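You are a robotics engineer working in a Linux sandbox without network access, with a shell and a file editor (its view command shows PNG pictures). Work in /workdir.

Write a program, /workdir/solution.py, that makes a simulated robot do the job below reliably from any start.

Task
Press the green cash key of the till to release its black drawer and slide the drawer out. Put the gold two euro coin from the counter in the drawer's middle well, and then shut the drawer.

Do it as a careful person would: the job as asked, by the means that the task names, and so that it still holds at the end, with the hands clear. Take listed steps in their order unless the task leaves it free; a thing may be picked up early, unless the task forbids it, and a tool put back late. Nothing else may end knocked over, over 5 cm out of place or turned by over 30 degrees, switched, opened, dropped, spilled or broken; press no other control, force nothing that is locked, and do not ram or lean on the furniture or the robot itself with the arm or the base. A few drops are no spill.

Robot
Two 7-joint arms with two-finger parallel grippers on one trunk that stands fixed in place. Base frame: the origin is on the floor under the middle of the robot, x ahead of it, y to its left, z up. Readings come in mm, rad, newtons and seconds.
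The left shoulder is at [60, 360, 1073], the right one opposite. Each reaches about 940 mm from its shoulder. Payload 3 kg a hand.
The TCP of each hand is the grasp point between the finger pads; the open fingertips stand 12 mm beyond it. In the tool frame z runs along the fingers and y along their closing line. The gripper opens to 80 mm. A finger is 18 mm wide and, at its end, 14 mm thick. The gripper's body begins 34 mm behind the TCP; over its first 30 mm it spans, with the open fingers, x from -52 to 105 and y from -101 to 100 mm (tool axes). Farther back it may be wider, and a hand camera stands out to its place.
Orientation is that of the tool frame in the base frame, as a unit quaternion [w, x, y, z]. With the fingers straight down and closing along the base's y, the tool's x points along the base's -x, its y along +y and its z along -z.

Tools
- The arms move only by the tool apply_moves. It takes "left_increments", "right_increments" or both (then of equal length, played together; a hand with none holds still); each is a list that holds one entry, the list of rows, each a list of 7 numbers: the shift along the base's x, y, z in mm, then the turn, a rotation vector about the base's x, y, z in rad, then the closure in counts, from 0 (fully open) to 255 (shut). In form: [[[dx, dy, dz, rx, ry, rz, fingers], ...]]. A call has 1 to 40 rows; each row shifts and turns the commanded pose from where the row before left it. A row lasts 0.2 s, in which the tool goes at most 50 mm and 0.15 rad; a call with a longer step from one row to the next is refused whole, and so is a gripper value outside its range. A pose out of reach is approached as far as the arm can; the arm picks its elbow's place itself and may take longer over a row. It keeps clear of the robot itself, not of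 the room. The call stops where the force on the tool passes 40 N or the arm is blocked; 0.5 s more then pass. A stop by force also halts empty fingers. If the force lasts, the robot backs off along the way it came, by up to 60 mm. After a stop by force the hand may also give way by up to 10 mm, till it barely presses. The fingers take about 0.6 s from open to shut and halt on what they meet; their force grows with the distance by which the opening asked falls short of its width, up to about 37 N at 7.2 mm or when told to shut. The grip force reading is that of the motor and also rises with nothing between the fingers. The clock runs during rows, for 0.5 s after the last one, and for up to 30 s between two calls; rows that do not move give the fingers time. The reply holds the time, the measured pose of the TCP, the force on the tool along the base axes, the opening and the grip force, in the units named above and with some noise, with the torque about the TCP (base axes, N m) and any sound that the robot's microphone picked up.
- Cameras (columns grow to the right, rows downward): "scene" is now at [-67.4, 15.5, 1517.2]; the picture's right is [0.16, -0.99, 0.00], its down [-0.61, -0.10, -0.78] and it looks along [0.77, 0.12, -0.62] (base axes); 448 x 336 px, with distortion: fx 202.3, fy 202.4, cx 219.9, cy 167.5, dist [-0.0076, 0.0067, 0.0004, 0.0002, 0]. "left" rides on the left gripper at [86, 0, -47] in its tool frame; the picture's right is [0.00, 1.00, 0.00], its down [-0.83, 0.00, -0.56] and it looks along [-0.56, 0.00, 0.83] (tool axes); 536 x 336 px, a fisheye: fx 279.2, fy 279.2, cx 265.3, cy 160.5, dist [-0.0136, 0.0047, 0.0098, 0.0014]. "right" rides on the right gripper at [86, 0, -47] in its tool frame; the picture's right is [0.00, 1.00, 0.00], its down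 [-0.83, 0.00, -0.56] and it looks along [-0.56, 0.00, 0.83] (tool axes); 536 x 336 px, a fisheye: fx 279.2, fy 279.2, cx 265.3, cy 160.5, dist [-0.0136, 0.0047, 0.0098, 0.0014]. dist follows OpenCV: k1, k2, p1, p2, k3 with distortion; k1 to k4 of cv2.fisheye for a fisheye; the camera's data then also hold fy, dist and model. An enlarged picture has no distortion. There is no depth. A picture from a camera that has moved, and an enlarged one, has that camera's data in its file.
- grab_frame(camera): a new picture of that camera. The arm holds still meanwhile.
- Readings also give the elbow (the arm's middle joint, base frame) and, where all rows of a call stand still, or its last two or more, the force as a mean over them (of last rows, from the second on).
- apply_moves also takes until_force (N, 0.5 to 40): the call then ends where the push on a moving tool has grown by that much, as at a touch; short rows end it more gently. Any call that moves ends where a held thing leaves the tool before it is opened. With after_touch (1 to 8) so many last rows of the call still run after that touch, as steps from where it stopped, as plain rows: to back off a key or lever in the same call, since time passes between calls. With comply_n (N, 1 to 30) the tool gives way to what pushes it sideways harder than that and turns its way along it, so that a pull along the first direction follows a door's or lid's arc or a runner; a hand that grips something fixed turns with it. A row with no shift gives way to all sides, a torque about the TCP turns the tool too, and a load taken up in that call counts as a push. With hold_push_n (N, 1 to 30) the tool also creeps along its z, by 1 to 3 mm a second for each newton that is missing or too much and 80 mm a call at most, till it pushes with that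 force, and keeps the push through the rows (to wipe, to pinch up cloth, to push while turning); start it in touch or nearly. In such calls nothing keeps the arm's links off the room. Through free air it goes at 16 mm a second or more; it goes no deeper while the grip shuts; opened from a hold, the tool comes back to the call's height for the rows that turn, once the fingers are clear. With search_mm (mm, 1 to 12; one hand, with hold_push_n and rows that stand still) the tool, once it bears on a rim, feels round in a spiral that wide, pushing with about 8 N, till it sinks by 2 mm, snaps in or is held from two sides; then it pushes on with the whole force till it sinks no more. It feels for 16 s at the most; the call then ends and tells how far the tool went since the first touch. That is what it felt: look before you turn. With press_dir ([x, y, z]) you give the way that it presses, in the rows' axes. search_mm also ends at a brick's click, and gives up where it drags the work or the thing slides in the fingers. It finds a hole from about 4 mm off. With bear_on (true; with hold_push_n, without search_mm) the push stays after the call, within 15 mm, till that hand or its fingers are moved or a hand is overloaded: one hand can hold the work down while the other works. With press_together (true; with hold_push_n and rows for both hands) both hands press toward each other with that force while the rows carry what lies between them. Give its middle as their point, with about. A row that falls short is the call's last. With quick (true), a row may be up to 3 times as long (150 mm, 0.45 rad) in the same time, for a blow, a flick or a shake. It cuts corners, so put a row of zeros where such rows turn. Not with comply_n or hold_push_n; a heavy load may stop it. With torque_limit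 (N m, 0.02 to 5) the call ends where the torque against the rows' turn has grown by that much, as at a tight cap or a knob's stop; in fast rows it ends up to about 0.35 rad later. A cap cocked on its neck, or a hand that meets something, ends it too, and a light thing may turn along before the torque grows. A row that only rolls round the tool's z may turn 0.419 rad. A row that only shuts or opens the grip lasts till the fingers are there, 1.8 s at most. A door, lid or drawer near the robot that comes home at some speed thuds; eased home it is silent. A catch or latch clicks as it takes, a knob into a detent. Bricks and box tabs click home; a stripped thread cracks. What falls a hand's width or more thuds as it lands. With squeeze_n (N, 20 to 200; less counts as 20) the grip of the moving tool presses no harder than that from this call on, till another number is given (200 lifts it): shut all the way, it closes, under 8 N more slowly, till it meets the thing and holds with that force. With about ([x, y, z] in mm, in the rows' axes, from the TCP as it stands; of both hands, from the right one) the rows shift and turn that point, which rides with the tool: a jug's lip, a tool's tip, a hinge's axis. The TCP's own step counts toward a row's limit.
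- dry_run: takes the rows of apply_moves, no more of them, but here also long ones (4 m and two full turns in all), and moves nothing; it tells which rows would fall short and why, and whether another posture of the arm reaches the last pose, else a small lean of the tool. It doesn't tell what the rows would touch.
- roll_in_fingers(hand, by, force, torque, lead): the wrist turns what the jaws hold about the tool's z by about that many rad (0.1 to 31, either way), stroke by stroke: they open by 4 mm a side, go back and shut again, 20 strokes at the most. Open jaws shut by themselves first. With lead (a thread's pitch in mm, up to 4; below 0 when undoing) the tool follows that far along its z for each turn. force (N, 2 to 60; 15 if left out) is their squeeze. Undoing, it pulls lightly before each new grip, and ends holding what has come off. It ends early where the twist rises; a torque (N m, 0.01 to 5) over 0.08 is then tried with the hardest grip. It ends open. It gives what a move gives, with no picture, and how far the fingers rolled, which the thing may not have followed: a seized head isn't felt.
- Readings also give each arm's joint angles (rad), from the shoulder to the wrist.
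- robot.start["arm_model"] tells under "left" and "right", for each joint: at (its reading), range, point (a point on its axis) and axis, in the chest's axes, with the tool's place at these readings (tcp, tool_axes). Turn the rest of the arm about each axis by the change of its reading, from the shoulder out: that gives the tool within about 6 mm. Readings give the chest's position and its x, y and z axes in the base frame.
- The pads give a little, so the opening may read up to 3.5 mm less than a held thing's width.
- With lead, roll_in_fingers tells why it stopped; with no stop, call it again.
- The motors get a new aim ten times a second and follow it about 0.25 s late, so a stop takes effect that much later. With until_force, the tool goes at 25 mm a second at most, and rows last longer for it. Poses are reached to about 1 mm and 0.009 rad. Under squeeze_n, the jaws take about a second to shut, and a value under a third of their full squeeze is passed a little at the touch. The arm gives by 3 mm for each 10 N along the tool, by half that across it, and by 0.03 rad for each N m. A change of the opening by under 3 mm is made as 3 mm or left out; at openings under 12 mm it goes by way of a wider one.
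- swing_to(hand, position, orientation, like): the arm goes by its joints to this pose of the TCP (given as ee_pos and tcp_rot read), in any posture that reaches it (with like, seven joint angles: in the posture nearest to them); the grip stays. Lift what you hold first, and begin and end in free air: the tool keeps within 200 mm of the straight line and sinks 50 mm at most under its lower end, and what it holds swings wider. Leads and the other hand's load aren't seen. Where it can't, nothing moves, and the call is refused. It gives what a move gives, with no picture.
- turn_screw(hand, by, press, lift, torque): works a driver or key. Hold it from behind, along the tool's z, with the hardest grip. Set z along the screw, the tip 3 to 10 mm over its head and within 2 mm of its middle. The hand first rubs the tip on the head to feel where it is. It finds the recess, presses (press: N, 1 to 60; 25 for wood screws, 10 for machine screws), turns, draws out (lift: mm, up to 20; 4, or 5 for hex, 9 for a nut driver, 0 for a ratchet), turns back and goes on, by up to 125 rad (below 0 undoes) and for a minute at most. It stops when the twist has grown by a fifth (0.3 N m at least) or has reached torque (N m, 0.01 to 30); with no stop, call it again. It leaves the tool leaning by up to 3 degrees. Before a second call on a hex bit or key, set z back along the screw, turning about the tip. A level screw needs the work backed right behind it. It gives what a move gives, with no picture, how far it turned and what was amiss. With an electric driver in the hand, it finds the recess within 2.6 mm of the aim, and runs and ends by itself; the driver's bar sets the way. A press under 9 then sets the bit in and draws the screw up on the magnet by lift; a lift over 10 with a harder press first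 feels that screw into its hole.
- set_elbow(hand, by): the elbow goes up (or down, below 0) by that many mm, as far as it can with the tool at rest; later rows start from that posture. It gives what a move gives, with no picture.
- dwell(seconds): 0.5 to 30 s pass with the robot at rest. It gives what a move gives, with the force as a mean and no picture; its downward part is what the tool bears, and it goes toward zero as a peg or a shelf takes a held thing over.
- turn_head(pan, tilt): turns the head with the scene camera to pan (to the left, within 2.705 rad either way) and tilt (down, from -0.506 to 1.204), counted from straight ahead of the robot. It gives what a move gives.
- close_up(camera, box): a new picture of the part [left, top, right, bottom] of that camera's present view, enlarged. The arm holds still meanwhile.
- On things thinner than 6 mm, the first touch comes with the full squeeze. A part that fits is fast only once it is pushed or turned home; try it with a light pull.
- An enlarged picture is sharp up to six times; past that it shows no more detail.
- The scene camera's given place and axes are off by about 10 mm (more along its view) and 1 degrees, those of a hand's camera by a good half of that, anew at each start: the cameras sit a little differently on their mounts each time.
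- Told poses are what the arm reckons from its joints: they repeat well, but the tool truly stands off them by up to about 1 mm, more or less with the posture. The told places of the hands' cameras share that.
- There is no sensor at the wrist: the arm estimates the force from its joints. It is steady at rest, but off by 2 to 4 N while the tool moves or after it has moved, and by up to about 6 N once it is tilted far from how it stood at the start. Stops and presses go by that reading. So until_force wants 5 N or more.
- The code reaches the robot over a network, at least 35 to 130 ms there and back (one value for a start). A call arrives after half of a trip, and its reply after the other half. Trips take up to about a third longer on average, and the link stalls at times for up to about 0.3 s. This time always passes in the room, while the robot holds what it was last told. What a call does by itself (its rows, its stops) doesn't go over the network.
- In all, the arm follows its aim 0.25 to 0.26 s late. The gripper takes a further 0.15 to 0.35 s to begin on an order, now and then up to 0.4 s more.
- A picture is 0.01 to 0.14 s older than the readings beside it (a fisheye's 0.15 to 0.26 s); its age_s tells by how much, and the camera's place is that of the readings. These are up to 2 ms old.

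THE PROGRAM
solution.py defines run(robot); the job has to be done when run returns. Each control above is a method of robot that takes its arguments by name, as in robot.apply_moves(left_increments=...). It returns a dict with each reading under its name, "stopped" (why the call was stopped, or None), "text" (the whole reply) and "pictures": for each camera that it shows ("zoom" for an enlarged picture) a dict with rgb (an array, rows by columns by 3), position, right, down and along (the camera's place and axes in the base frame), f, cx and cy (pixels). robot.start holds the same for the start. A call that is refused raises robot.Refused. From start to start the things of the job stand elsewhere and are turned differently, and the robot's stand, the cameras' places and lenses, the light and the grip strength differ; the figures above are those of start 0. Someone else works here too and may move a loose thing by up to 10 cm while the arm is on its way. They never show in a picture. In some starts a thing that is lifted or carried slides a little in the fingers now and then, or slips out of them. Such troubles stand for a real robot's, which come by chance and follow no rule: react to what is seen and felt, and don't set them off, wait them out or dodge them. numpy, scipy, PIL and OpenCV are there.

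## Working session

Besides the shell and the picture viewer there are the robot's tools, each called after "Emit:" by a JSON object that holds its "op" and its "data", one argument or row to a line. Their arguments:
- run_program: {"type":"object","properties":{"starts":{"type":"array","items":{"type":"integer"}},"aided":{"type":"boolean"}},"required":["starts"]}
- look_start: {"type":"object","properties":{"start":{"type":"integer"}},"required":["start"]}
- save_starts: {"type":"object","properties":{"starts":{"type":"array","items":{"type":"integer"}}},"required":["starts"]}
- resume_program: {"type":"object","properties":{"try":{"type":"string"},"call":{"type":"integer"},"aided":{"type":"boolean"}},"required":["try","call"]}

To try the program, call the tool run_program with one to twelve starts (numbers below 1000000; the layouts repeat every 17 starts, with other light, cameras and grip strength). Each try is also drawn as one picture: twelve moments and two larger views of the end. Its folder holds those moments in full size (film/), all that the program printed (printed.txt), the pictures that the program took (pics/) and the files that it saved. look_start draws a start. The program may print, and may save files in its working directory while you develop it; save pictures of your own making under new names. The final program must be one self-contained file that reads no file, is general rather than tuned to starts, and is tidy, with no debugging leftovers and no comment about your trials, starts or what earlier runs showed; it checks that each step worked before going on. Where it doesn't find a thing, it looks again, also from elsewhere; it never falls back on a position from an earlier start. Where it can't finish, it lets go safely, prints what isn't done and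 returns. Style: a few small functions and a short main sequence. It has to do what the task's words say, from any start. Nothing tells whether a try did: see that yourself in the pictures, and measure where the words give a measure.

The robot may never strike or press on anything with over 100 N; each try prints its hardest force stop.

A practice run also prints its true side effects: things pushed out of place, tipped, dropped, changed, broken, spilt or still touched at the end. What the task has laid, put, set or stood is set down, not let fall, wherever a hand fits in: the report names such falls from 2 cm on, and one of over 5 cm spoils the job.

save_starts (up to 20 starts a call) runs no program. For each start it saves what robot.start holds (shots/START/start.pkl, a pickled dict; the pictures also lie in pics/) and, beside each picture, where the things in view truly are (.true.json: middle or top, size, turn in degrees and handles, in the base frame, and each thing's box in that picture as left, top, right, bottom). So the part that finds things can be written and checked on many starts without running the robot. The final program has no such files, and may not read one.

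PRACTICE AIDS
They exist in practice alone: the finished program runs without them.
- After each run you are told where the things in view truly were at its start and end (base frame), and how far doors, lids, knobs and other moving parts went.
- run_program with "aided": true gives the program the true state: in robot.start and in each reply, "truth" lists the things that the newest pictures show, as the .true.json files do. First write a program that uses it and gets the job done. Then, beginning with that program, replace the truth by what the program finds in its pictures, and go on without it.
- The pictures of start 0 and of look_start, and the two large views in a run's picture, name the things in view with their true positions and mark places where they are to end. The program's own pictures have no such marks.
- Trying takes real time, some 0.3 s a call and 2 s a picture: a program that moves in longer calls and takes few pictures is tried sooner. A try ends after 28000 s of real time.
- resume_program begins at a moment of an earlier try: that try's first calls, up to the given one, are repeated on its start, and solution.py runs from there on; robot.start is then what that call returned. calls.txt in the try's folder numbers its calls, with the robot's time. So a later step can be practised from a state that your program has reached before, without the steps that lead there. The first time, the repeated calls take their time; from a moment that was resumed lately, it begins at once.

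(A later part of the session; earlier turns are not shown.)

Emit:
{"op": "run_program", "data": {
  "starts": [112,113,114,115,116,117,118,119,120,128]
}}

```text
start 112: the program ran to its end; ended at 134 s after 89 calls; force stops 0; side effects: none; picture: runs/016_start112/film.png
truly, at the start (base frame, mm): cash key middle [898.0, -186.0, 994.0], slid to -0.0 (shut 0.0, open 4.0); cash drawer middle [932.0, -73.0, 884.0], slid to 0.0 (shut 0.0, open 220.0); two euro coin middle [391.0, -36.0, 851.0], turned -96.0 degrees; screw cap middle [672.0, 387.0, 1010.0], turned -96.0 degrees
truly, at the end (base frame, mm): cash key middle [898.0, -186.0, 994.0], slid to -0.0 (shut 0.0, open 4.0); cash drawer middle [932.0, -73.0, 884.0], slid to -0.0 (shut 0.0, open 220.0); two euro coin middle [898.0, -70.0, 865.0], turned -97.0 degrees; zero key middle [910.0, -71.0, 994.0], slid to -0.0 (shut 0.0, open 4.0); double zero key middle [906.0, -107.0, 994.0], slid to -0.0 (shut 0.0, open 4.0); till power switch middle [935.0, 17.0, 992.0], turned to -8.0 degrees (shut 8.0, open -8.0); one key middle [950.0, -75.0, 994.0], slid to -0.0 (shut 0.0, open 4.0); two key middle [946.0, -111.0, 994.0], slid to -0.0 (shut 0.0, open 4.0); three key middle [942.0, -147.0, 994.0], slid to -0.0 (shut 0.0, open 4.0); four key middle [989.0, -79.0, 994.0], slid to -0.0 (shut 0.0, open 4.0); card key middle [937.0, -191.0, 994.0], slid to -0.0 (shut 0.0, open 4.0); five key middle [986.0, -115.0, 994.0], slid to -0.0 (shut 0.0, open 4.0); six key middle [982.0, -151.0, 994.0], slid to -0.0 (shut 0.0, open 4.0); plus key middle [977.0, -195.0, 994.0], slid to -0.0 (shut 0.0, open 4.0); seven key middle [1029.0, -84.0, 994.0], slid to -0.0 (shut 0.0, open 4.0);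 eight key middle [1025.0, -120.0, 994.0], slid to -0.0 (shut 0.0, open 4.0)
truly, parts that move: cash key slides from 0 (shut) to 4 (open) mm: -0 at the start, -0 to 3.7 on the way, -0 at the end; cash drawer slides from 0 (shut) to 220 (open) mm: 0 at the start, 0 to 217.4 on the way, -0 at the end; double zero key slides from 0 (shut) to 4 (open) mm: -0 at the start, -0 to -0 on the way, -0 at the end; card key slides from 0 (shut) to 4 (open) mm: -0 at the start, -0 to -0 on the way, -0 at the end; three key slides from 0 (shut) to 4 (open) mm: -0 at the start, -0 to -0 on the way, -0 at the end; zero key slides from 0 (shut) to 4 (open) mm: -0 at the start, -0 to -0 on the way, -0 at the end; two key slides from 0 (shut) to 4 (open) mm: -0 at the start, -0 to -0 on the way, -0 at the end; plus key slides from 0 (shut) to 4 (open) mm: -0 at the start, -0 to -0 on the way, -0 at the end
Done: the coin lies in the middle well and the drawer is shut.

start 113: the program ran to its end; ended at 131 s after 89 calls; force stops 0; side effects: none; picture: runs/016_start113/film.png
truly, at the start (base frame, mm): cash key middle [917.0, -17.0, 994.0], slid to -0.0 (shut 0.0, open 4.0); cash drawer middle [927.0, 101.0, 884.0], slid to 0.0 (shut 0.0, open 220.0); two euro coin middle [390.0, 25.0, 851.0], turned -84.0 degrees; screw cap middle [577.0, 497.0, 1010.0], turned -84.0 degrees; drum tap middle [922.0, 416.0, 1160.0], turned to 0.0 degrees (shut 0.0, open 90.0); screw cap middle [588.0, 589.0, 1010.0], turned -84.0 degrees; card reader five key middle [539.0, 276.0, 881.0], slid to -0.0 (shut 0.0, open 2.0)
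truly, at the end (base frame, mm): cash key middle [917.0, -17.0, 994.0], slid to -0.0 (shut 0.0, open 4.0); cash drawer middle [927.0, 101.0, 884.0], slid to -0.0 (shut 0.0, open 220.0); two euro coin middle [885.0, 96.0, 865.0], turned -86.0 degrees; zero key middle [905.0, 98.0, 994.0], slid to -0.0 (shut 0.0, open 4.0); double zero key middle [909.0, 63.0, 994.0], slid to -0.0 (shut 0.0, open 4.0); till power switch middle [911.0, 190.0, 992.0], turned to -8.0 degrees (shut 8.0, open -8.0); one key middle [945.0, 103.0, 994.0], slid to -0.0 (shut 0.0, open 4.0); two key middle [948.0, 67.0, 994.0], slid to -0.0 (shut 0.0, open 4.0); three key middle [952.0, 31.0, 994.0], slid to -0.0 (shut 0.0, open 4.0); four key middle [984.0, 107.0, 994.0], slid to -0.0 (shut 0.0, open 4.0); card key middle [957.0, -13.0, 994.0], slid to -0.0 (shut 0.0, open 4.0); five key middle [988.0, 71.0, 994.0], slid to -0.0 (shut 0.0, open 4.0); six key middle [992.0, 35.0, 994.0], slid to -0.0 (shut 0.0, open 4.0); plus key middle [996.0, -9.0, 994.0], slid to -0.0 (shut 0.0, open 4.0); seven key middle [1024.0, 111.0, 994.0], slid to -0.0 (shut 0.0, open 4.0); screw cap middle [577.0, 497.0, 1010.0], turned -84.0 degrees
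truly, parts that move: cash key slides from 0 (shut) to 4 (open) mm: -0 at the start, -0 to 3.7 on the way, -0 at the end; cash drawer slides from 0 (shut) to 220 (open) mm: 0 at the start, 0 to 214.3 on the way, -0 at the end; drum tap turns from 0 (shut) to 90 (open) degrees: 0 at the start, 0 to 0 on the way, 0 at the end; card reader five key slides from 0 (shut) to 2 (open) mm: -0 at the start, -0 to -0 on the way, -0 at the end; double zero key slides from 0 (shut) to 4 (open) mm: -0 at the start, -0 to -0 on the way, -0 at the end; card key slides from 0 (shut) to 4 (open) mm: -0 at the start, -0 to -0 on the way, -0 at the end; zero key slides from 0 (shut) to 4 (open) mm: -0 at the start, -0 to -0 on the way, -0 at the end; three key slides from 0 (shut) to 4 (open) mm: -0 at the start, -0 to -0 on the way, -0 at the end
Done: the coin lies in the middle well and the drawer is shut.

start 114: the program ran to its end; ended at 131 s after 89 calls; force stops 0; side effects: none; picture: runs/016_start114/film.png
truly, at the start (base frame, mm): cash key middle [847.0, -47.0, 994.0], slid to -0.0 (shut 0.0, open 4.0); cash drawer middle [868.0, 69.0, 884.0], slid to 0.0 (shut 0.0, open 220.0); two euro coin middle [326.0, 45.0, 851.0], turned -90.0 degrees
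truly, at the end (base frame, mm): cash key middle [847.0, -47.0, 994.0], slid to -0.0 (shut 0.0, open 4.0); cash drawer middle [868.0, 69.0, 884.0], slid to -0.0 (shut 0.0, open 220.0); two euro coin middle [830.0, 71.0, 865.0], turned -91.0 degrees; zero key middle [846.0, 69.0, 994.0], slid to -0.0 (shut 0.0, open 4.0); double zero key middle [846.0, 33.0, 994.0], slid to -0.0 (shut 0.0, open 4.0); till power switch middle [861.0, 159.0, 992.0], turned to -8.0 degrees (shut 8.0, open -8.0); one key middle [886.0, 69.0, 994.0], slid to -0.0 (shut 0.0, open 4.0); two key middle [886.0, 33.0, 994.0], slid to -0.0 (shut 0.0, open 4.0); three key middle [887.0, -3.0, 994.0], slid to -0.0 (shut 0.0, open 4.0); four key middle [926.0, 69.0, 994.0], slid to -0.0 (shut 0.0, open 4.0); card key middle [887.0, -47.0, 994.0], slid to -0.0 (shut 0.0, open 4.0); five key middle [926.0, 33.0, 994.0], slid to -0.0 (shut 0.0, open 4.0); six key middle [927.0, -3.0, 994.0], slid to -0.0 (shut 0.0, open 4.0); plus key middle [927.0, -47.0, 994.0], slid to -0.0 (shut 0.0, open 4.0); screw cap middle [558.0, 497.0, 1010.0], turned -90.0 degrees; seven key middle [966.0, 70.0, 994.0], slid to -0.0 (shut 0.0, open 4.0)
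truly, parts that move: cash key slides from 0 (shut) to 4 (open) mm: -0 at the start, -0 to 3.7 on the way, -0 at the end; cash drawer slides from 0 (shut) to 220 (open) mm: 0 at the start, 0 to 212.6 on the way, -0 at the end; card key slides from 0 (shut) to 4 (open) mm: -0 at the start, -0 to -0 on the way, -0 at the end; double zero key slides from 0 (shut) to 4 (open) mm: -0 at the start, -0 to -0 on the way, -0 at the end; three key slides from 0 (shut) to 4 (open) mm: -0 at the start, -0 to -0 on the way, -0 at the end; zero key slides from 0 (shut) to 4 (open) mm: -0 at the start, -0 to -0 on the way, -0 at the end; two key slides from 0 (shut) to 4 (open) mm: -0 at the start, -0 to -0 on the way, -0 at the end; plus key slides from 0 (shut) to 4 (open) mm: -0 at the start, -0 to -0 on the way, -0 at the end
Done: the coin lies in the middle well and the drawer is shut.

start 115: the program ran to its end; ended at 161 s after 111 calls; force stops 0; side effects: none; picture: runs/016_start115/film.png
truly, at the start (base frame, mm): cash key middle [825.0, -115.0, 994.0], slid to -0.0 (shut 0.0, open 4.0); cash drawer middle [855.0, -1.0, 884.0], slid to 0.0 (shut 0.0, open 220.0); two euro coin middle [313.0, 17.0, 851.0], turned -94.0 degrees; screw cap middle [579.0, 450.0, 1010.0], turned -94.0 degrees; card reader five key middle [503.0, 239.0, 881.0], slid to -0.0 (shut 0.0, open 2.0); card reader enter key middle [472.0, 220.0, 875.0], slid to -0.0 (shut 0.0, open 2.0); card reader cancel key middle [469.0, 253.0, 875.0], slid to -0.0 (shut 0.0, open 2.0); card reader middle [544.0, 242.0, 876.0], turned -86.0 degrees; desk bell middle [345.0, 266.0, 881.0], turned -94.0 degrees; screw cap middle [605.0, 538.0, 1010.0], turned -94.0 degrees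; drum tap middle [905.0, 311.0, 1160.0], turned to 0.0 degrees (shut 0.0, open 90.0); empty refill bottle middle [579.0, 450.0, 932.0], turned -94.0 degrees; bank card middle [394.0, 112.0, 850.0], turned -82.0 degrees; dip dish middle [404.0, -39.0, 865.0], turned -94.0 degrees; till power switch middle [854.0, 90.0, 992.0], turned to -8.0 degrees (shut 8.0, open -8.0)
truly, at the end (base frame, mm): cash key middle [825.0, -115.0, 994.0], slid to -0.0 (shut 0.0, open 4.0); cash drawer middle [855.0, -1.0, 884.0], slid to -0.0 (shut 0.0, open 220.0); two euro coin middle [813.0, 4.0, 865.0], turned -85.0 degrees; zero key middle [833.0, 1.0, 994.0], slid to -0.0 (shut 0.0, open 4.0); double zero key middle [830.0, -35.0, 994.0], slid to -0.0 (shut 0.0, open 4.0); till power switch middle [854.0, 90.0, 992.0], turned to -8.0 degrees (shut 8.0, open -8.0); one key middle [873.0, -2.0, 994.0], slid to -0.0 (shut 0.0, open 4.0); two key middle [870.0, -38.0, 994.0], slid to -0.0 (shut 0.0, open 4.0); three key middle [868.0, -74.0, 994.0], slid to -0.0 (shut 0.0, open 4.0); four key middle [912.0, -5.0, 994.0], slid to -0.0 (shut 0.0, open 4.0); card key middle [864.0, -118.0, 994.0], slid to -0.0 (shut 0.0, open 4.0); five key middle [910.0, -41.0, 994.0], slid to -0.0 (shut 0.0, open 4.0); six key middle [907.0, -77.0, 994.0], slid to -0.0 (shut 0.0, open 4.0); screw cap middle [579.0, 450.0, 1010.0], turned -94.0 degrees; plus key middle [904.0, -120.0, 994.0], slid to -0.0 (shut 0.0, open 4.0); seven key middle [952.0, -8.0, 994.0], slid to -0.0 (shut 0.0, open 4.0)
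truly, parts that move: cash key slides from 0 (shut) to 4 (open) mm: -0 at the start, -0 to 3.7 on the way, -0 at the end; cash drawer slides from 0 (shut) to 220 (open) mm: 0 at the start, 0 to 215.4 on the way, -0 at the end; card reader five key slides from 0 (shut) to 2 (open) mm: -0 at the start, -0 to -0 on the way, -0 at the end; card reader enter key slides from 0 (shut) to 2 (open) mm: -0 at the start, -0 to -0 on the way, -0 at the end; card reader cancel key slides from 0 (shut) to 2 (open) mm: -0 at the start, -0 to -0 on the way, -0 at the end; drum tap turns from 0 (shut) to 90 (open) degrees: 0 at the start, 0 to 0 on the way, 0 at the end; till power switch turns from 8 (shut) to -8 (open) degrees: -8 at the start, -8 to -8 on the way, -8 at the end; double zero key slides from 0 (shut) to 4 (open) mm: -0 at the start, -0 to -0 on the way, -0 at the end
Looking again: the fingers did not close on the coin.
Done: the coin lies in the middle well and the drawer is shut.

start 116: the program ran to its end; ended at 130 s after 89 calls; force stops 0; side effects: none; picture: runs/016_start116/film.png
truly, at the start (base frame, mm): cash key middle [870.0, -38.0, 994.0], slid to -0.0 (shut 0.0, open 4.0); cash drawer middle [905.0, 75.0, 884.0], slid to 0.0 (shut 0.0, open 220.0); two euro coin middle [364.0, 117.0, 851.0], turned -97.0 degrees; screw cap middle [649.0, 537.0, 1010.0], turned -97.0 degrees; drum tap middle [969.0, 384.0, 1160.0], turned to 0.0 degrees (shut 0.0, open 90.0); card reader five key middle [564.0, 330.0, 881.0], slid to -0.0 (shut 0.0, open 2.0); card reader enter key middle [532.0, 313.0, 875.0], slid to -0.0 (shut 0.0, open 2.0); card reader middle [605.0, 331.0, 876.0], turned -89.0 degrees; card reader cancel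 key middle [531.0, 346.0, 875.0], slid to -0.0 (shut 0.0, open 2.0); screw cap middle [679.0, 625.0, 1010.0], turned -97.0 degrees; card key middle [910.0, -42.0, 994.0], slid to -0.0 (shut 0.0, open 4.0); empty refill bottle middle [649.0, 537.0, 932.0], turned -97.0 degrees
truly, at the end (base frame, mm): cash key middle [870.0, -38.0, 994.0], slid to -0.0 (shut 0.0, open 4.0); cash drawer middle [905.0, 75.0, 884.0], slid to -0.0 (shut 0.0, open 220.0); two euro coin middle [868.0, 81.0, 865.0], turned -95.0 degrees; zero key middle [883.0, 78.0, 994.0], slid to -0.0 (shut 0.0, open 4.0); double zero key middle [879.0, 42.0, 994.0], slid to -0.0 (shut 0.0, open 4.0); till power switch middle [909.0, 165.0, 992.0], turned to -8.0 degrees (shut 8.0, open -8.0); one key middle [923.0, 73.0, 994.0], slid to -0.0 (shut 0.0, open 4.0); two key middle [919.0, 37.0, 994.0], slid to -0.0 (shut 0.0, open 4.0); three key middle [915.0, 2.0, 994.0], slid to -0.0 (shut 0.0, open 4.0); four key middle [963.0, 69.0, 994.0], slid to -0.0 (shut 0.0, open 4.0); card key middle [910.0, -42.0, 994.0], slid to -0.0 (shut 0.0, open 4.0); five key middle [959.0, 33.0, 994.0], slid to -0.0 (shut 0.0, open 4.0); six key middle [954.0, -3.0, 994.0], slid to -0.0 (shut 0.0, open 4.0); plus key middle [949.0, -47.0, 994.0], slid to -0.0 (shut 0.0, open 4.0); seven key middle [1002.0, 64.0, 994.0], slid to -0.0 (shut 0.0, open 4.0); eight key middle [998.0, 28.0, 994.0], slid to -0.0 (shut 0.0, open 4.0)
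truly, parts that move: cash key slides from 0 (shut) to 4 (open) mm: -0 at the start, -0 to 3.7 on the way, -0 at the end; cash drawer slides from 0 (shut) to 220 (open) mm: 0 at the start, 0 to 212.2 on the way, -0 at the end; drum tap turns from 0 (shut) to 90 (open) degrees: 0 at the start, 0 to 0 on the way, 0 at the end; card reader five key slides from 0 (shut) to 2 (open) mm: -0 at the start, -0 to -0 on the way, -0 at the end; card reader enter key slides from 0 (shut) to 2 (open) mm: -0 at the start, -0 to -0 on the way, -0 at the end; card reader cancel key slides from 0 (shut) to 2 (open) mm: -0 at the start, -0 to -0 on the way, -0 at the end; card key slides from 0 (shut) to 4 (open) mm: -0 at the start, -0 to -0 on the way, -0 at the end; double zero key slides from 0 (shut) to 4 (open) mm: -0 at the start, -0 to -0 on the way, -0 at the end
Done: the coin lies in the middle well and the drawer is shut.

start 117: the program ran to its end; ended at 135 s after 89 calls; force stops 0; side effects: none; picture: runs/016_start117/film.png
truly, at the start (base frame, mm): cash key middle [833.0, -95.0, 994.0], slid to -0.0 (shut 0.0, open 4.0); cash drawer middle [851.0, 21.0, 884.0], slid to 0.0 (shut 0.0, open 220.0); two euro coin middle [310.0, -16.0, 851.0], turned -88.0 degrees; drum tap middle [869.0, 337.0, 1160.0], turned to 0.0 degrees (shut 0.0, open 90.0); screw cap middle [530.0, 441.0, 1010.0], turned -88.0 degrees; card reader five key middle [476.0, 224.0, 881.0], slid to -0.0 (shut 0.0, open 2.0); till power switch middle [841.0, 111.0, 992.0], turned to -8.0 degrees (shut 8.0, open -8.0); card reader middle [517.0, 231.0, 876.0], turned -80.0 degrees; card reader enter key middle [447.0, 202.0, 875.0], slid to -0.0 (shut 0.0, open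 2.0); zero key middle [829.0, 21.0, 994.0], slid to -0.0 (shut 0.0, open 4.0); card reader cancel key middle [442.0, 234.0, 875.0], slid to -0.0 (shut 0.0, open 2.0); double zero key middle [830.0, -15.0, 994.0], slid to -0.0 (shut 0.0, open 4.0); one key middle [869.0, 22.0, 994.0], slid to -0.0 (shut 0.0, open 4.0)
truly, at the end (base frame, mm): cash key middle [833.0, -95.0, 994.0], slid to -0.0 (shut 0.0, open 4.0); cash drawer middle [851.0, 21.0, 884.0], slid to -0.0 (shut 0.0, open 220.0); two euro coin middle [810.0, 20.0, 865.0], turned -79.0 degrees; zero key middle [829.0, 21.0, 994.0], slid to -0.0 (shut 0.0, open 4.0); double zero key middle [830.0, -15.0, 994.0], slid to -0.0 (shut 0.0, open 4.0); till power switch middle [841.0, 111.0, 992.0], turned to -8.0 degrees (shut 8.0, open -8.0); one key middle [869.0, 22.0, 994.0], slid to -0.0 (shut 0.0, open 4.0); two key middle [870.0, -14.0, 994.0], slid to -0.0 (shut 0.0, open 4.0); three key middle [871.0, -50.0, 994.0], slid to -0.0 (shut 0.0, open 4.0); four key middle [909.0, 23.0, 994.0], slid to -0.0 (shut 0.0, open 4.0); card key middle [873.0, -94.0, 994.0], slid to -0.0 (shut 0.0, open 4.0); five key middle [910.0, -13.0, 994.0], slid to -0.0 (shut 0.0, open 4.0); six key middle [911.0, -49.0, 994.0], slid to -0.0 (shut 0.0, open 4.0); screw cap middle [530.0, 441.0, 1010.0], turned -88.0 degrees; plus key middle [913.0, -93.0, 994.0], slid to -0.0 (shut 0.0, open 4.0); seven key middle [949.0, 25.0, 994.0], slid to -0.0 (shut 0.0, open 4.0)
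truly, parts that move: cash key slides from 0 (shut) to 4 (open) mm: -0 at the start, -0 to 3.9 on the way, -0 at the end; cash drawer slides from 0 (shut) to 220 (open) mm: 0 at the start, 0 to 212.8 on the way, -0 at the end; drum tap turns from 0 (shut) to 90 (open) degrees: 0 at the start, 0 to 0 on the way, 0 at the end; card reader five key slides from 0 (shut) to 2 (open) mm: -0 at the start, -0 to -0 on the way, -0 at the end; till power switch turns from 8 (shut) to -8 (open) degrees: -8 at the start, -8 to -8 on the way, -8 at the end; card reader enter key slides from 0 (shut) to 2 (open) mm: -0 at the start, -0 to -0 on the way, -0 at the end; zero key slides from 0 (shut) to 4 (open) mm: -0 at the start, -0 to -0 on the way, -0 at the end; card reader cancel key slides from 0 (shut) to 2 (open) mm: -0 at the start, -0 to -0 on the way, -0 at the end
Done: the coin lies in the middle well and the drawer is shut.

start 118: the program ran to its end; ended at 166 s after 110 calls; force stops 0; side effects: none; picture: runs/016_start118/film.png
truly, at the start (base frame, mm): cash key middle [920.0, -69.0, 994.0], slid to -0.0 (shut 0.0, open 4.0); cash drawer middle [944.0, 46.0, 884.0], slid to 0.0 (shut 0.0, open 220.0); two euro coin middle [401.0, 33.0, 851.0], turned -91.0 degrees; screw cap middle [641.0, 480.0, 1010.0], turned -91.0 degrees; card reader five key middle [578.0, 265.0, 881.0], slid to -0.0 (shut 0.0, open 2.0); card reader enter key middle [548.0, 244.0, 875.0], slid to -0.0 (shut 0.0, open 2.0); card reader cancel key middle [544.0, 277.0, 875.0], slid to -0.0 (shut 0.0, open 2.0); card reader middle [619.0, 270.0, 876.0], turned -83.0 degrees; screw cap middle [662.0, 570.0, 1010.0], turned -91.0 degrees
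truly, at the end (base frame, mm): cash key middle [920.0, -69.0, 994.0], slid to -0.0 (shut 0.0, open 4.0); cash drawer middle [944.0, 46.0, 884.0], slid to -0.0 (shut 0.0, open 220.0); two euro coin middle [905.0, 48.0, 865.0], turned -80.0 degrees; zero key middle [922.0, 47.0, 994.0], slid to -0.0 (shut 0.0, open 4.0); double zero key middle [921.0, 11.0, 994.0], slid to -0.0 (shut 0.0, open 4.0); till power switch middle [938.0, 137.0, 992.0], turned to -8.0 degrees (shut 8.0, open -8.0); one key middle [962.0, 46.0, 994.0], slid to -0.0 (shut 0.0, open 4.0); two key middle [961.0, 10.0, 994.0], slid to -0.0 (shut 0.0, open 4.0); three key middle [961.0, -26.0, 994.0], slid to -0.0 (shut 0.0, open 4.0); four key middle [1002.0, 46.0, 994.0], slid to -0.0 (shut 0.0, open 4.0); card key middle [960.0, -70.0, 994.0], slid to -0.0 (shut 0.0, open 4.0); five key middle [1001.0, 10.0, 994.0], slid to -0.0 (shut 0.0, open 4.0); six key middle [1001.0, -26.0, 994.0], slid to -0.0 (shut 0.0, open 4.0); plus key middle [1000.0, -70.0, 994.0], slid to -0.0 (shut 0.0, open 4.0); seven key middle [1042.0, 45.0, 994.0], slid to -0.0 (shut 0.0, open 4.0); eight key middle [1041.0, 9.0, 994.0], slid to -0.0 (shut 0.0, open 4.0)
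truly, parts that move: cash key slides from 0 (shut) to 4 (open) mm: -0 at the start, -0 to 3.7 on the way, -0 at the end; cash drawer slides from 0 (shut) to 220 (open) mm: 0 at the start, 0 to 213.4 on the way, -0 at the end; card reader five key slides from 0 (shut) to 2 (open) mm: -0 at the start, -0 to -0 on the way, -0 at the end; card reader enter key slides from 0 (shut) to 2 (open) mm: -0 at the start, -0 to -0 on the way, -0 at the end; card reader cancel key slides from 0 (shut) to 2 (open) mm: -0 at the start, -0 to -0 on the way, -0 at the end; double zero key slides from 0 (shut) to 4 (open) mm: -0 at the start, -0 to -0 on the way, -0 at the end; card key slides from 0 (shut) to 4 (open) mm: -0 at the start, -0 to -0 on the way, -0 at the end; three key slides from 0 (shut) to 4 (open) mm: -0 at the start, -0 to -0 on the way, -0 at the end
Looking again: the coin is no longer where it was seen.
Done: the coin lies in the middle well and the drawer is shut.

start 119: the program ran to its end; ended at 129 s after 89 calls; force stops 0; side effects: none; picture: runs/016_start119/film.png
truly, at the start (base frame, mm): cash key middle [891.0, -8.0, 994.0], slid to -0.0 (shut 0.0, open 4.0); cash drawer middle [905.0, 110.0, 884.0], slid to 0.0 (shut 0.0, open 220.0); two euro coin middle [366.0, 51.0, 851.0], turned -86.0 degrees; screw cap middle [568.0, 516.0, 1010.0], turned -86.0 degrees; card reader five key middle [523.0, 297.0, 881.0], slid to -0.0 (shut 0.0, open 2.0); card reader enter key middle [494.0, 274.0, 875.0], slid to -0.0 (shut 0.0, open 2.0); card reader cancel key middle [487.0, 306.0, 875.0], slid to -0.0 (shut 0.0, open 2.0); card reader middle [563.0, 306.0, 876.0], turned -78.0 degrees; desk bell middle [363.0, 301.0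, 881.0], turned -86.0 degrees; screw cap middle [581.0, 608.0, 1010.0], turned -86.0 degrees; bank card middle [433.0, 156.0, 850.0], turned -74.0 degrees; empty refill bottle middle [568.0, 516.0, 932.0], turned -86.0 degrees; drum tap middle [910.0, 425.0, 1160.0], turned to 0.0 degrees (shut 0.0, open 90.0)
truly, at the end (base frame, mm): cash key middle [891.0, -8.0, 994.0], slid to -0.0 (shut 0.0, open 4.0); cash drawer middle [905.0, 110.0, 884.0], slid to -0.0 (shut 0.0, open 220.0); two euro coin middle [871.0, 106.0, 865.0], turned -87.0 degrees; zero key middle [883.0, 108.0, 994.0], slid to -0.0 (shut 0.0, open 4.0); double zero key middle [885.0, 72.0, 994.0], slid to -0.0 (shut 0.0, open 4.0); till power switch middle [892.0, 199.0, 992.0], turned to -8.0 degrees (shut 8.0, open -8.0); one key middle [923.0, 111.0, 994.0], slid to -0.0 (shut 0.0, open 4.0); two key middle [925.0, 75.0, 994.0], slid to -0.0 (shut 0.0, open 4.0); three key middle [928.0, 39.0, 994.0], slid to -0.0 (shut 0.0, open 4.0); four key middle [963.0, 114.0, 994.0], slid to -0.0 (shut 0.0, open 4.0); card key middle [931.0, -5.0, 994.0], slid to -0.0 (shut 0.0, open 4.0); five key middle [965.0, 78.0, 994.0], slid to -0.0 (shut 0.0, open 4.0); six key middle [968.0, 42.0, 994.0], slid to -0.0 (shut 0.0, open 4.0); plus key middle [971.0, -2.0, 994.0], slid to -0.0 (shut 0.0, open 4.0); seven key middle [1002.0, 117.0, 994.0], slid to -0.0 (shut 0.0, open 4.0); eight key middle [1005.0, 81.0, 994.0], slid to -0.0 (shut 0.0, open 4.0)
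truly, parts that move: cash key slides from 0 (shut) to 4 (open) mm: -0 at the start, -0 to 3.5 on the way, -0 at the end; cash drawer slides from 0 (shut) to 220 (open) mm: 0 at the start, 0 to 216 on the way, -0 at the end; card reader five key slides from 0 (shut) to 2 (open) mm: -0 at the start, -0 to -0 on the way, -0 at the end; card reader enter key slides from 0 (shut) to 2 (open) mm: -0 at the start, -0 to -0 on the way, -0 at the end; card reader cancel key slides from 0 (shut) to 2 (open) mm: -0 at the start, -0 to -0 on the way, -0 at the end; drum tap turns from 0 (shut) to 90 (open) degrees: 0 at the start, 0 to 0 on the way, 0 at the end; card key slides from 0 (shut) to 4 (open) mm: -0 at the start, -0 to -0 on the way, -0 at the end; double zero key slides from 0 (shut) to 4 (open) mm: -0 at the start, -0 to -0 on the way, -0 at the end
Done: the coin lies in the middle well and the drawer is shut.

start 120: the program ran to its end; ended at 130 s after 89 calls; force stops 0; side effects: none; picture: runs/016_start120/film.png
truly, at the start (base frame, mm): cash key middle [843.0, -33.0, 994.0], slid to -0.0 (shut 0.0, open 4.0); cash drawer middle [857.0, 84.0, 884.0], slid to 0.0 (shut 0.0, open 220.0); two euro coin middle [318.0, 25.0, 851.0], turned -86.0 degrees; screw cap middle [520.0, 491.0, 1010.0], turned -86.0 degrees
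truly, at the end (base frame, mm): cash key middle [843.0, -33.0, 994.0], slid to -0.0 (shut 0.0, open 4.0); cash drawer middle [857.0, 84.0, 884.0], slid to -0.0 (shut 0.0, open 220.0); two euro coin middle [821.0, 82.0, 865.0], turned -86.0 degrees; zero key middle [835.0, 83.0, 994.0], slid to -0.0 (shut 0.0, open 4.0); double zero key middle [838.0, 47.0, 994.0], slid to -0.0 (shut 0.0, open 4.0); till power switch middle [844.0, 173.0, 992.0], turned to -8.0 degrees (shut 8.0, open -8.0); one key middle [875.0, 85.0, 994.0], slid to -0.0 (shut 0.0, open 4.0); two key middle [878.0, 50.0, 994.0], slid to -0.0 (shut 0.0, open 4.0); three key middle [880.0, 14.0, 994.0], slid to -0.0 (shut 0.0, open 4.0); four key middle [915.0, 88.0, 994.0], slid to -0.0 (shut 0.0, open 4.0); card key middle [883.0, -30.0, 994.0], slid to -0.0 (shut 0.0, open 4.0); five key middle [917.0, 52.0, 994.0], slid to -0.0 (shut 0.0, open 4.0); six key middle [920.0, 17.0, 994.0], slid to -0.0 (shut 0.0, open 4.0); screw cap middle [520.0, 491.0, 1010.0], turned -86.0 degrees; plus key middle [923.0, -27.0, 994.0], slid to -0.0 (shut 0.0, open 4.0); seven key middle [955.0, 91.0, 994.0], slid to -0.0 (shut 0.0, open 4.0)
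truly, parts that move: cash key slides from 0 (shut) to 4 (open) mm: -0 at the start, -0 to 3.7 on the way, -0 at the end; cash drawer slides from 0 (shut) to 220 (open) mm: 0 at the start, 0 to 214 on the way, -0 at the end; drum tap turns from 0 (shut) to 90 (open) degrees: 0 at the start, 0 to 0 on the way, 0 at the end; double zero key slides from 0 (shut) to 4 (open) mm: -0 at the start, -0 to -0 on the way, -0 at the end; card key slides from 0 (shut) to 4 (open) mm: -0 at the start, -0 to -0 on the way, -0 at the end; three key slides from 0 (shut) to 4 (open) mm: -0 at the start, -0 to -0 on the way, -0 at the end; zero key slides from 0 (shut) to 4 (open) mm: -0 at the start, -0 to -0 on the way, -0 at the end; two key slides from 0 (shut) to 4 (open) mm: -0 at the start, -0 to -0 on the way, -0 at the end
Done: the coin lies in the middle well and the drawer is shut.

start 128: the program ran to its end; ended at 133 s after 89 calls; force stops 0; side effects: none; picture: runs/016_start128/film.png
truly, at the start (base frame, mm): cash key middle [851.0, 115.0, 994.0], slid to -0.0 (shut 0.0, open 4.0); cash drawer middle [862.0, 232.0, 884.0], slid to 0.0 (shut 0.0, open 220.0); two euro coin middle [324.0, 160.0, 851.0], turned -84.0 degrees
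truly, at the end (base frame, mm): cash key middle [851.0, 115.0, 994.0], slid to -0.0 (shut 0.0, open 4.0); cash drawer middle [862.0, 232.0, 884.0], slid to -0.0 (shut 0.0, open 220.0); two euro coin middle [823.0, 228.0, 865.0], turned -87.0 degrees; zero key middle [840.0, 230.0, 994.0], slid to -0.0 (shut 0.0, open 4.0); double zero key middle [843.0, 194.0, 994.0], slid to -0.0 (shut 0.0, open 4.0); till power switch middle [846.0, 321.0, 992.0], turned to -8.0 degrees (shut 8.0, open -8.0); one key middle [880.0, 234.0, 994.0], slid to -0.0 (shut 0.0, open 4.0); two key middle [883.0, 198.0, 994.0], slid to -0.0 (shut 0.0, open 4.0); three key middle [887.0, 162.0, 994.0], slid to -0.0 (shut 0.0, open 4.0); card key middle [891.0, 118.0, 994.0], slid to -0.0 (shut 0.0, open 4.0); four key middle [919.0, 238.0, 994.0], slid to -0.0 (shut 0.0, open 4.0); five key middle [923.0, 202.0, 994.0], slid to -0.0 (shut 0.0, open 4.0); six key middle [926.0, 166.0, 994.0], slid to -0.0 (shut 0.0, open 4.0); plus key middle [931.0, 122.0, 994.0], slid to -0.0 (shut 0.0, open 4.0); seven key middle [959.0, 242.0, 994.0], slid to -0.0 (shut 0.0, open 4.0); eight key middle [963.0, 206.0, 994.0], slid to -0.0 (shut 0.0, open 4.0)
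truly, parts that move: cash key slides from 0 (shut) to 4 (open) mm: -0 at the start, -0 to 3.6 on the way, -0 at the end; cash drawer slides from 0 (shut) to 220 (open) mm: 0 at the start, 0 to 214.5 on the way, -0 at the end; card key slides from 0 (shut) to 4 (open) mm: -0 at the start, -0 to -0 on the way, -0 at the end; double zero key slides from 0 (shut) to 4 (open) mm: -0 at the start, -0 to -0 on the way, -0 at the end; three key slides from 0 (shut) to 4 (open) mm: -0 at the start, -0 to -0 on the way, -0 at the end; zero key slides from 0 (shut) to 4 (open) mm: -0 at the start, -0 to -0 on the way, -0 at the end; two key slides from 0 (shut) to 4 (open) mm: -0 at the start, -0 to -0 on the way, -0 at the end; plus key slides from 0 (shut) to 4 (open) mm: -0 at the start, -0 to -0 on the way, -0 at the end
Done: the coin lies in the middle well and the drawer is shut.
```

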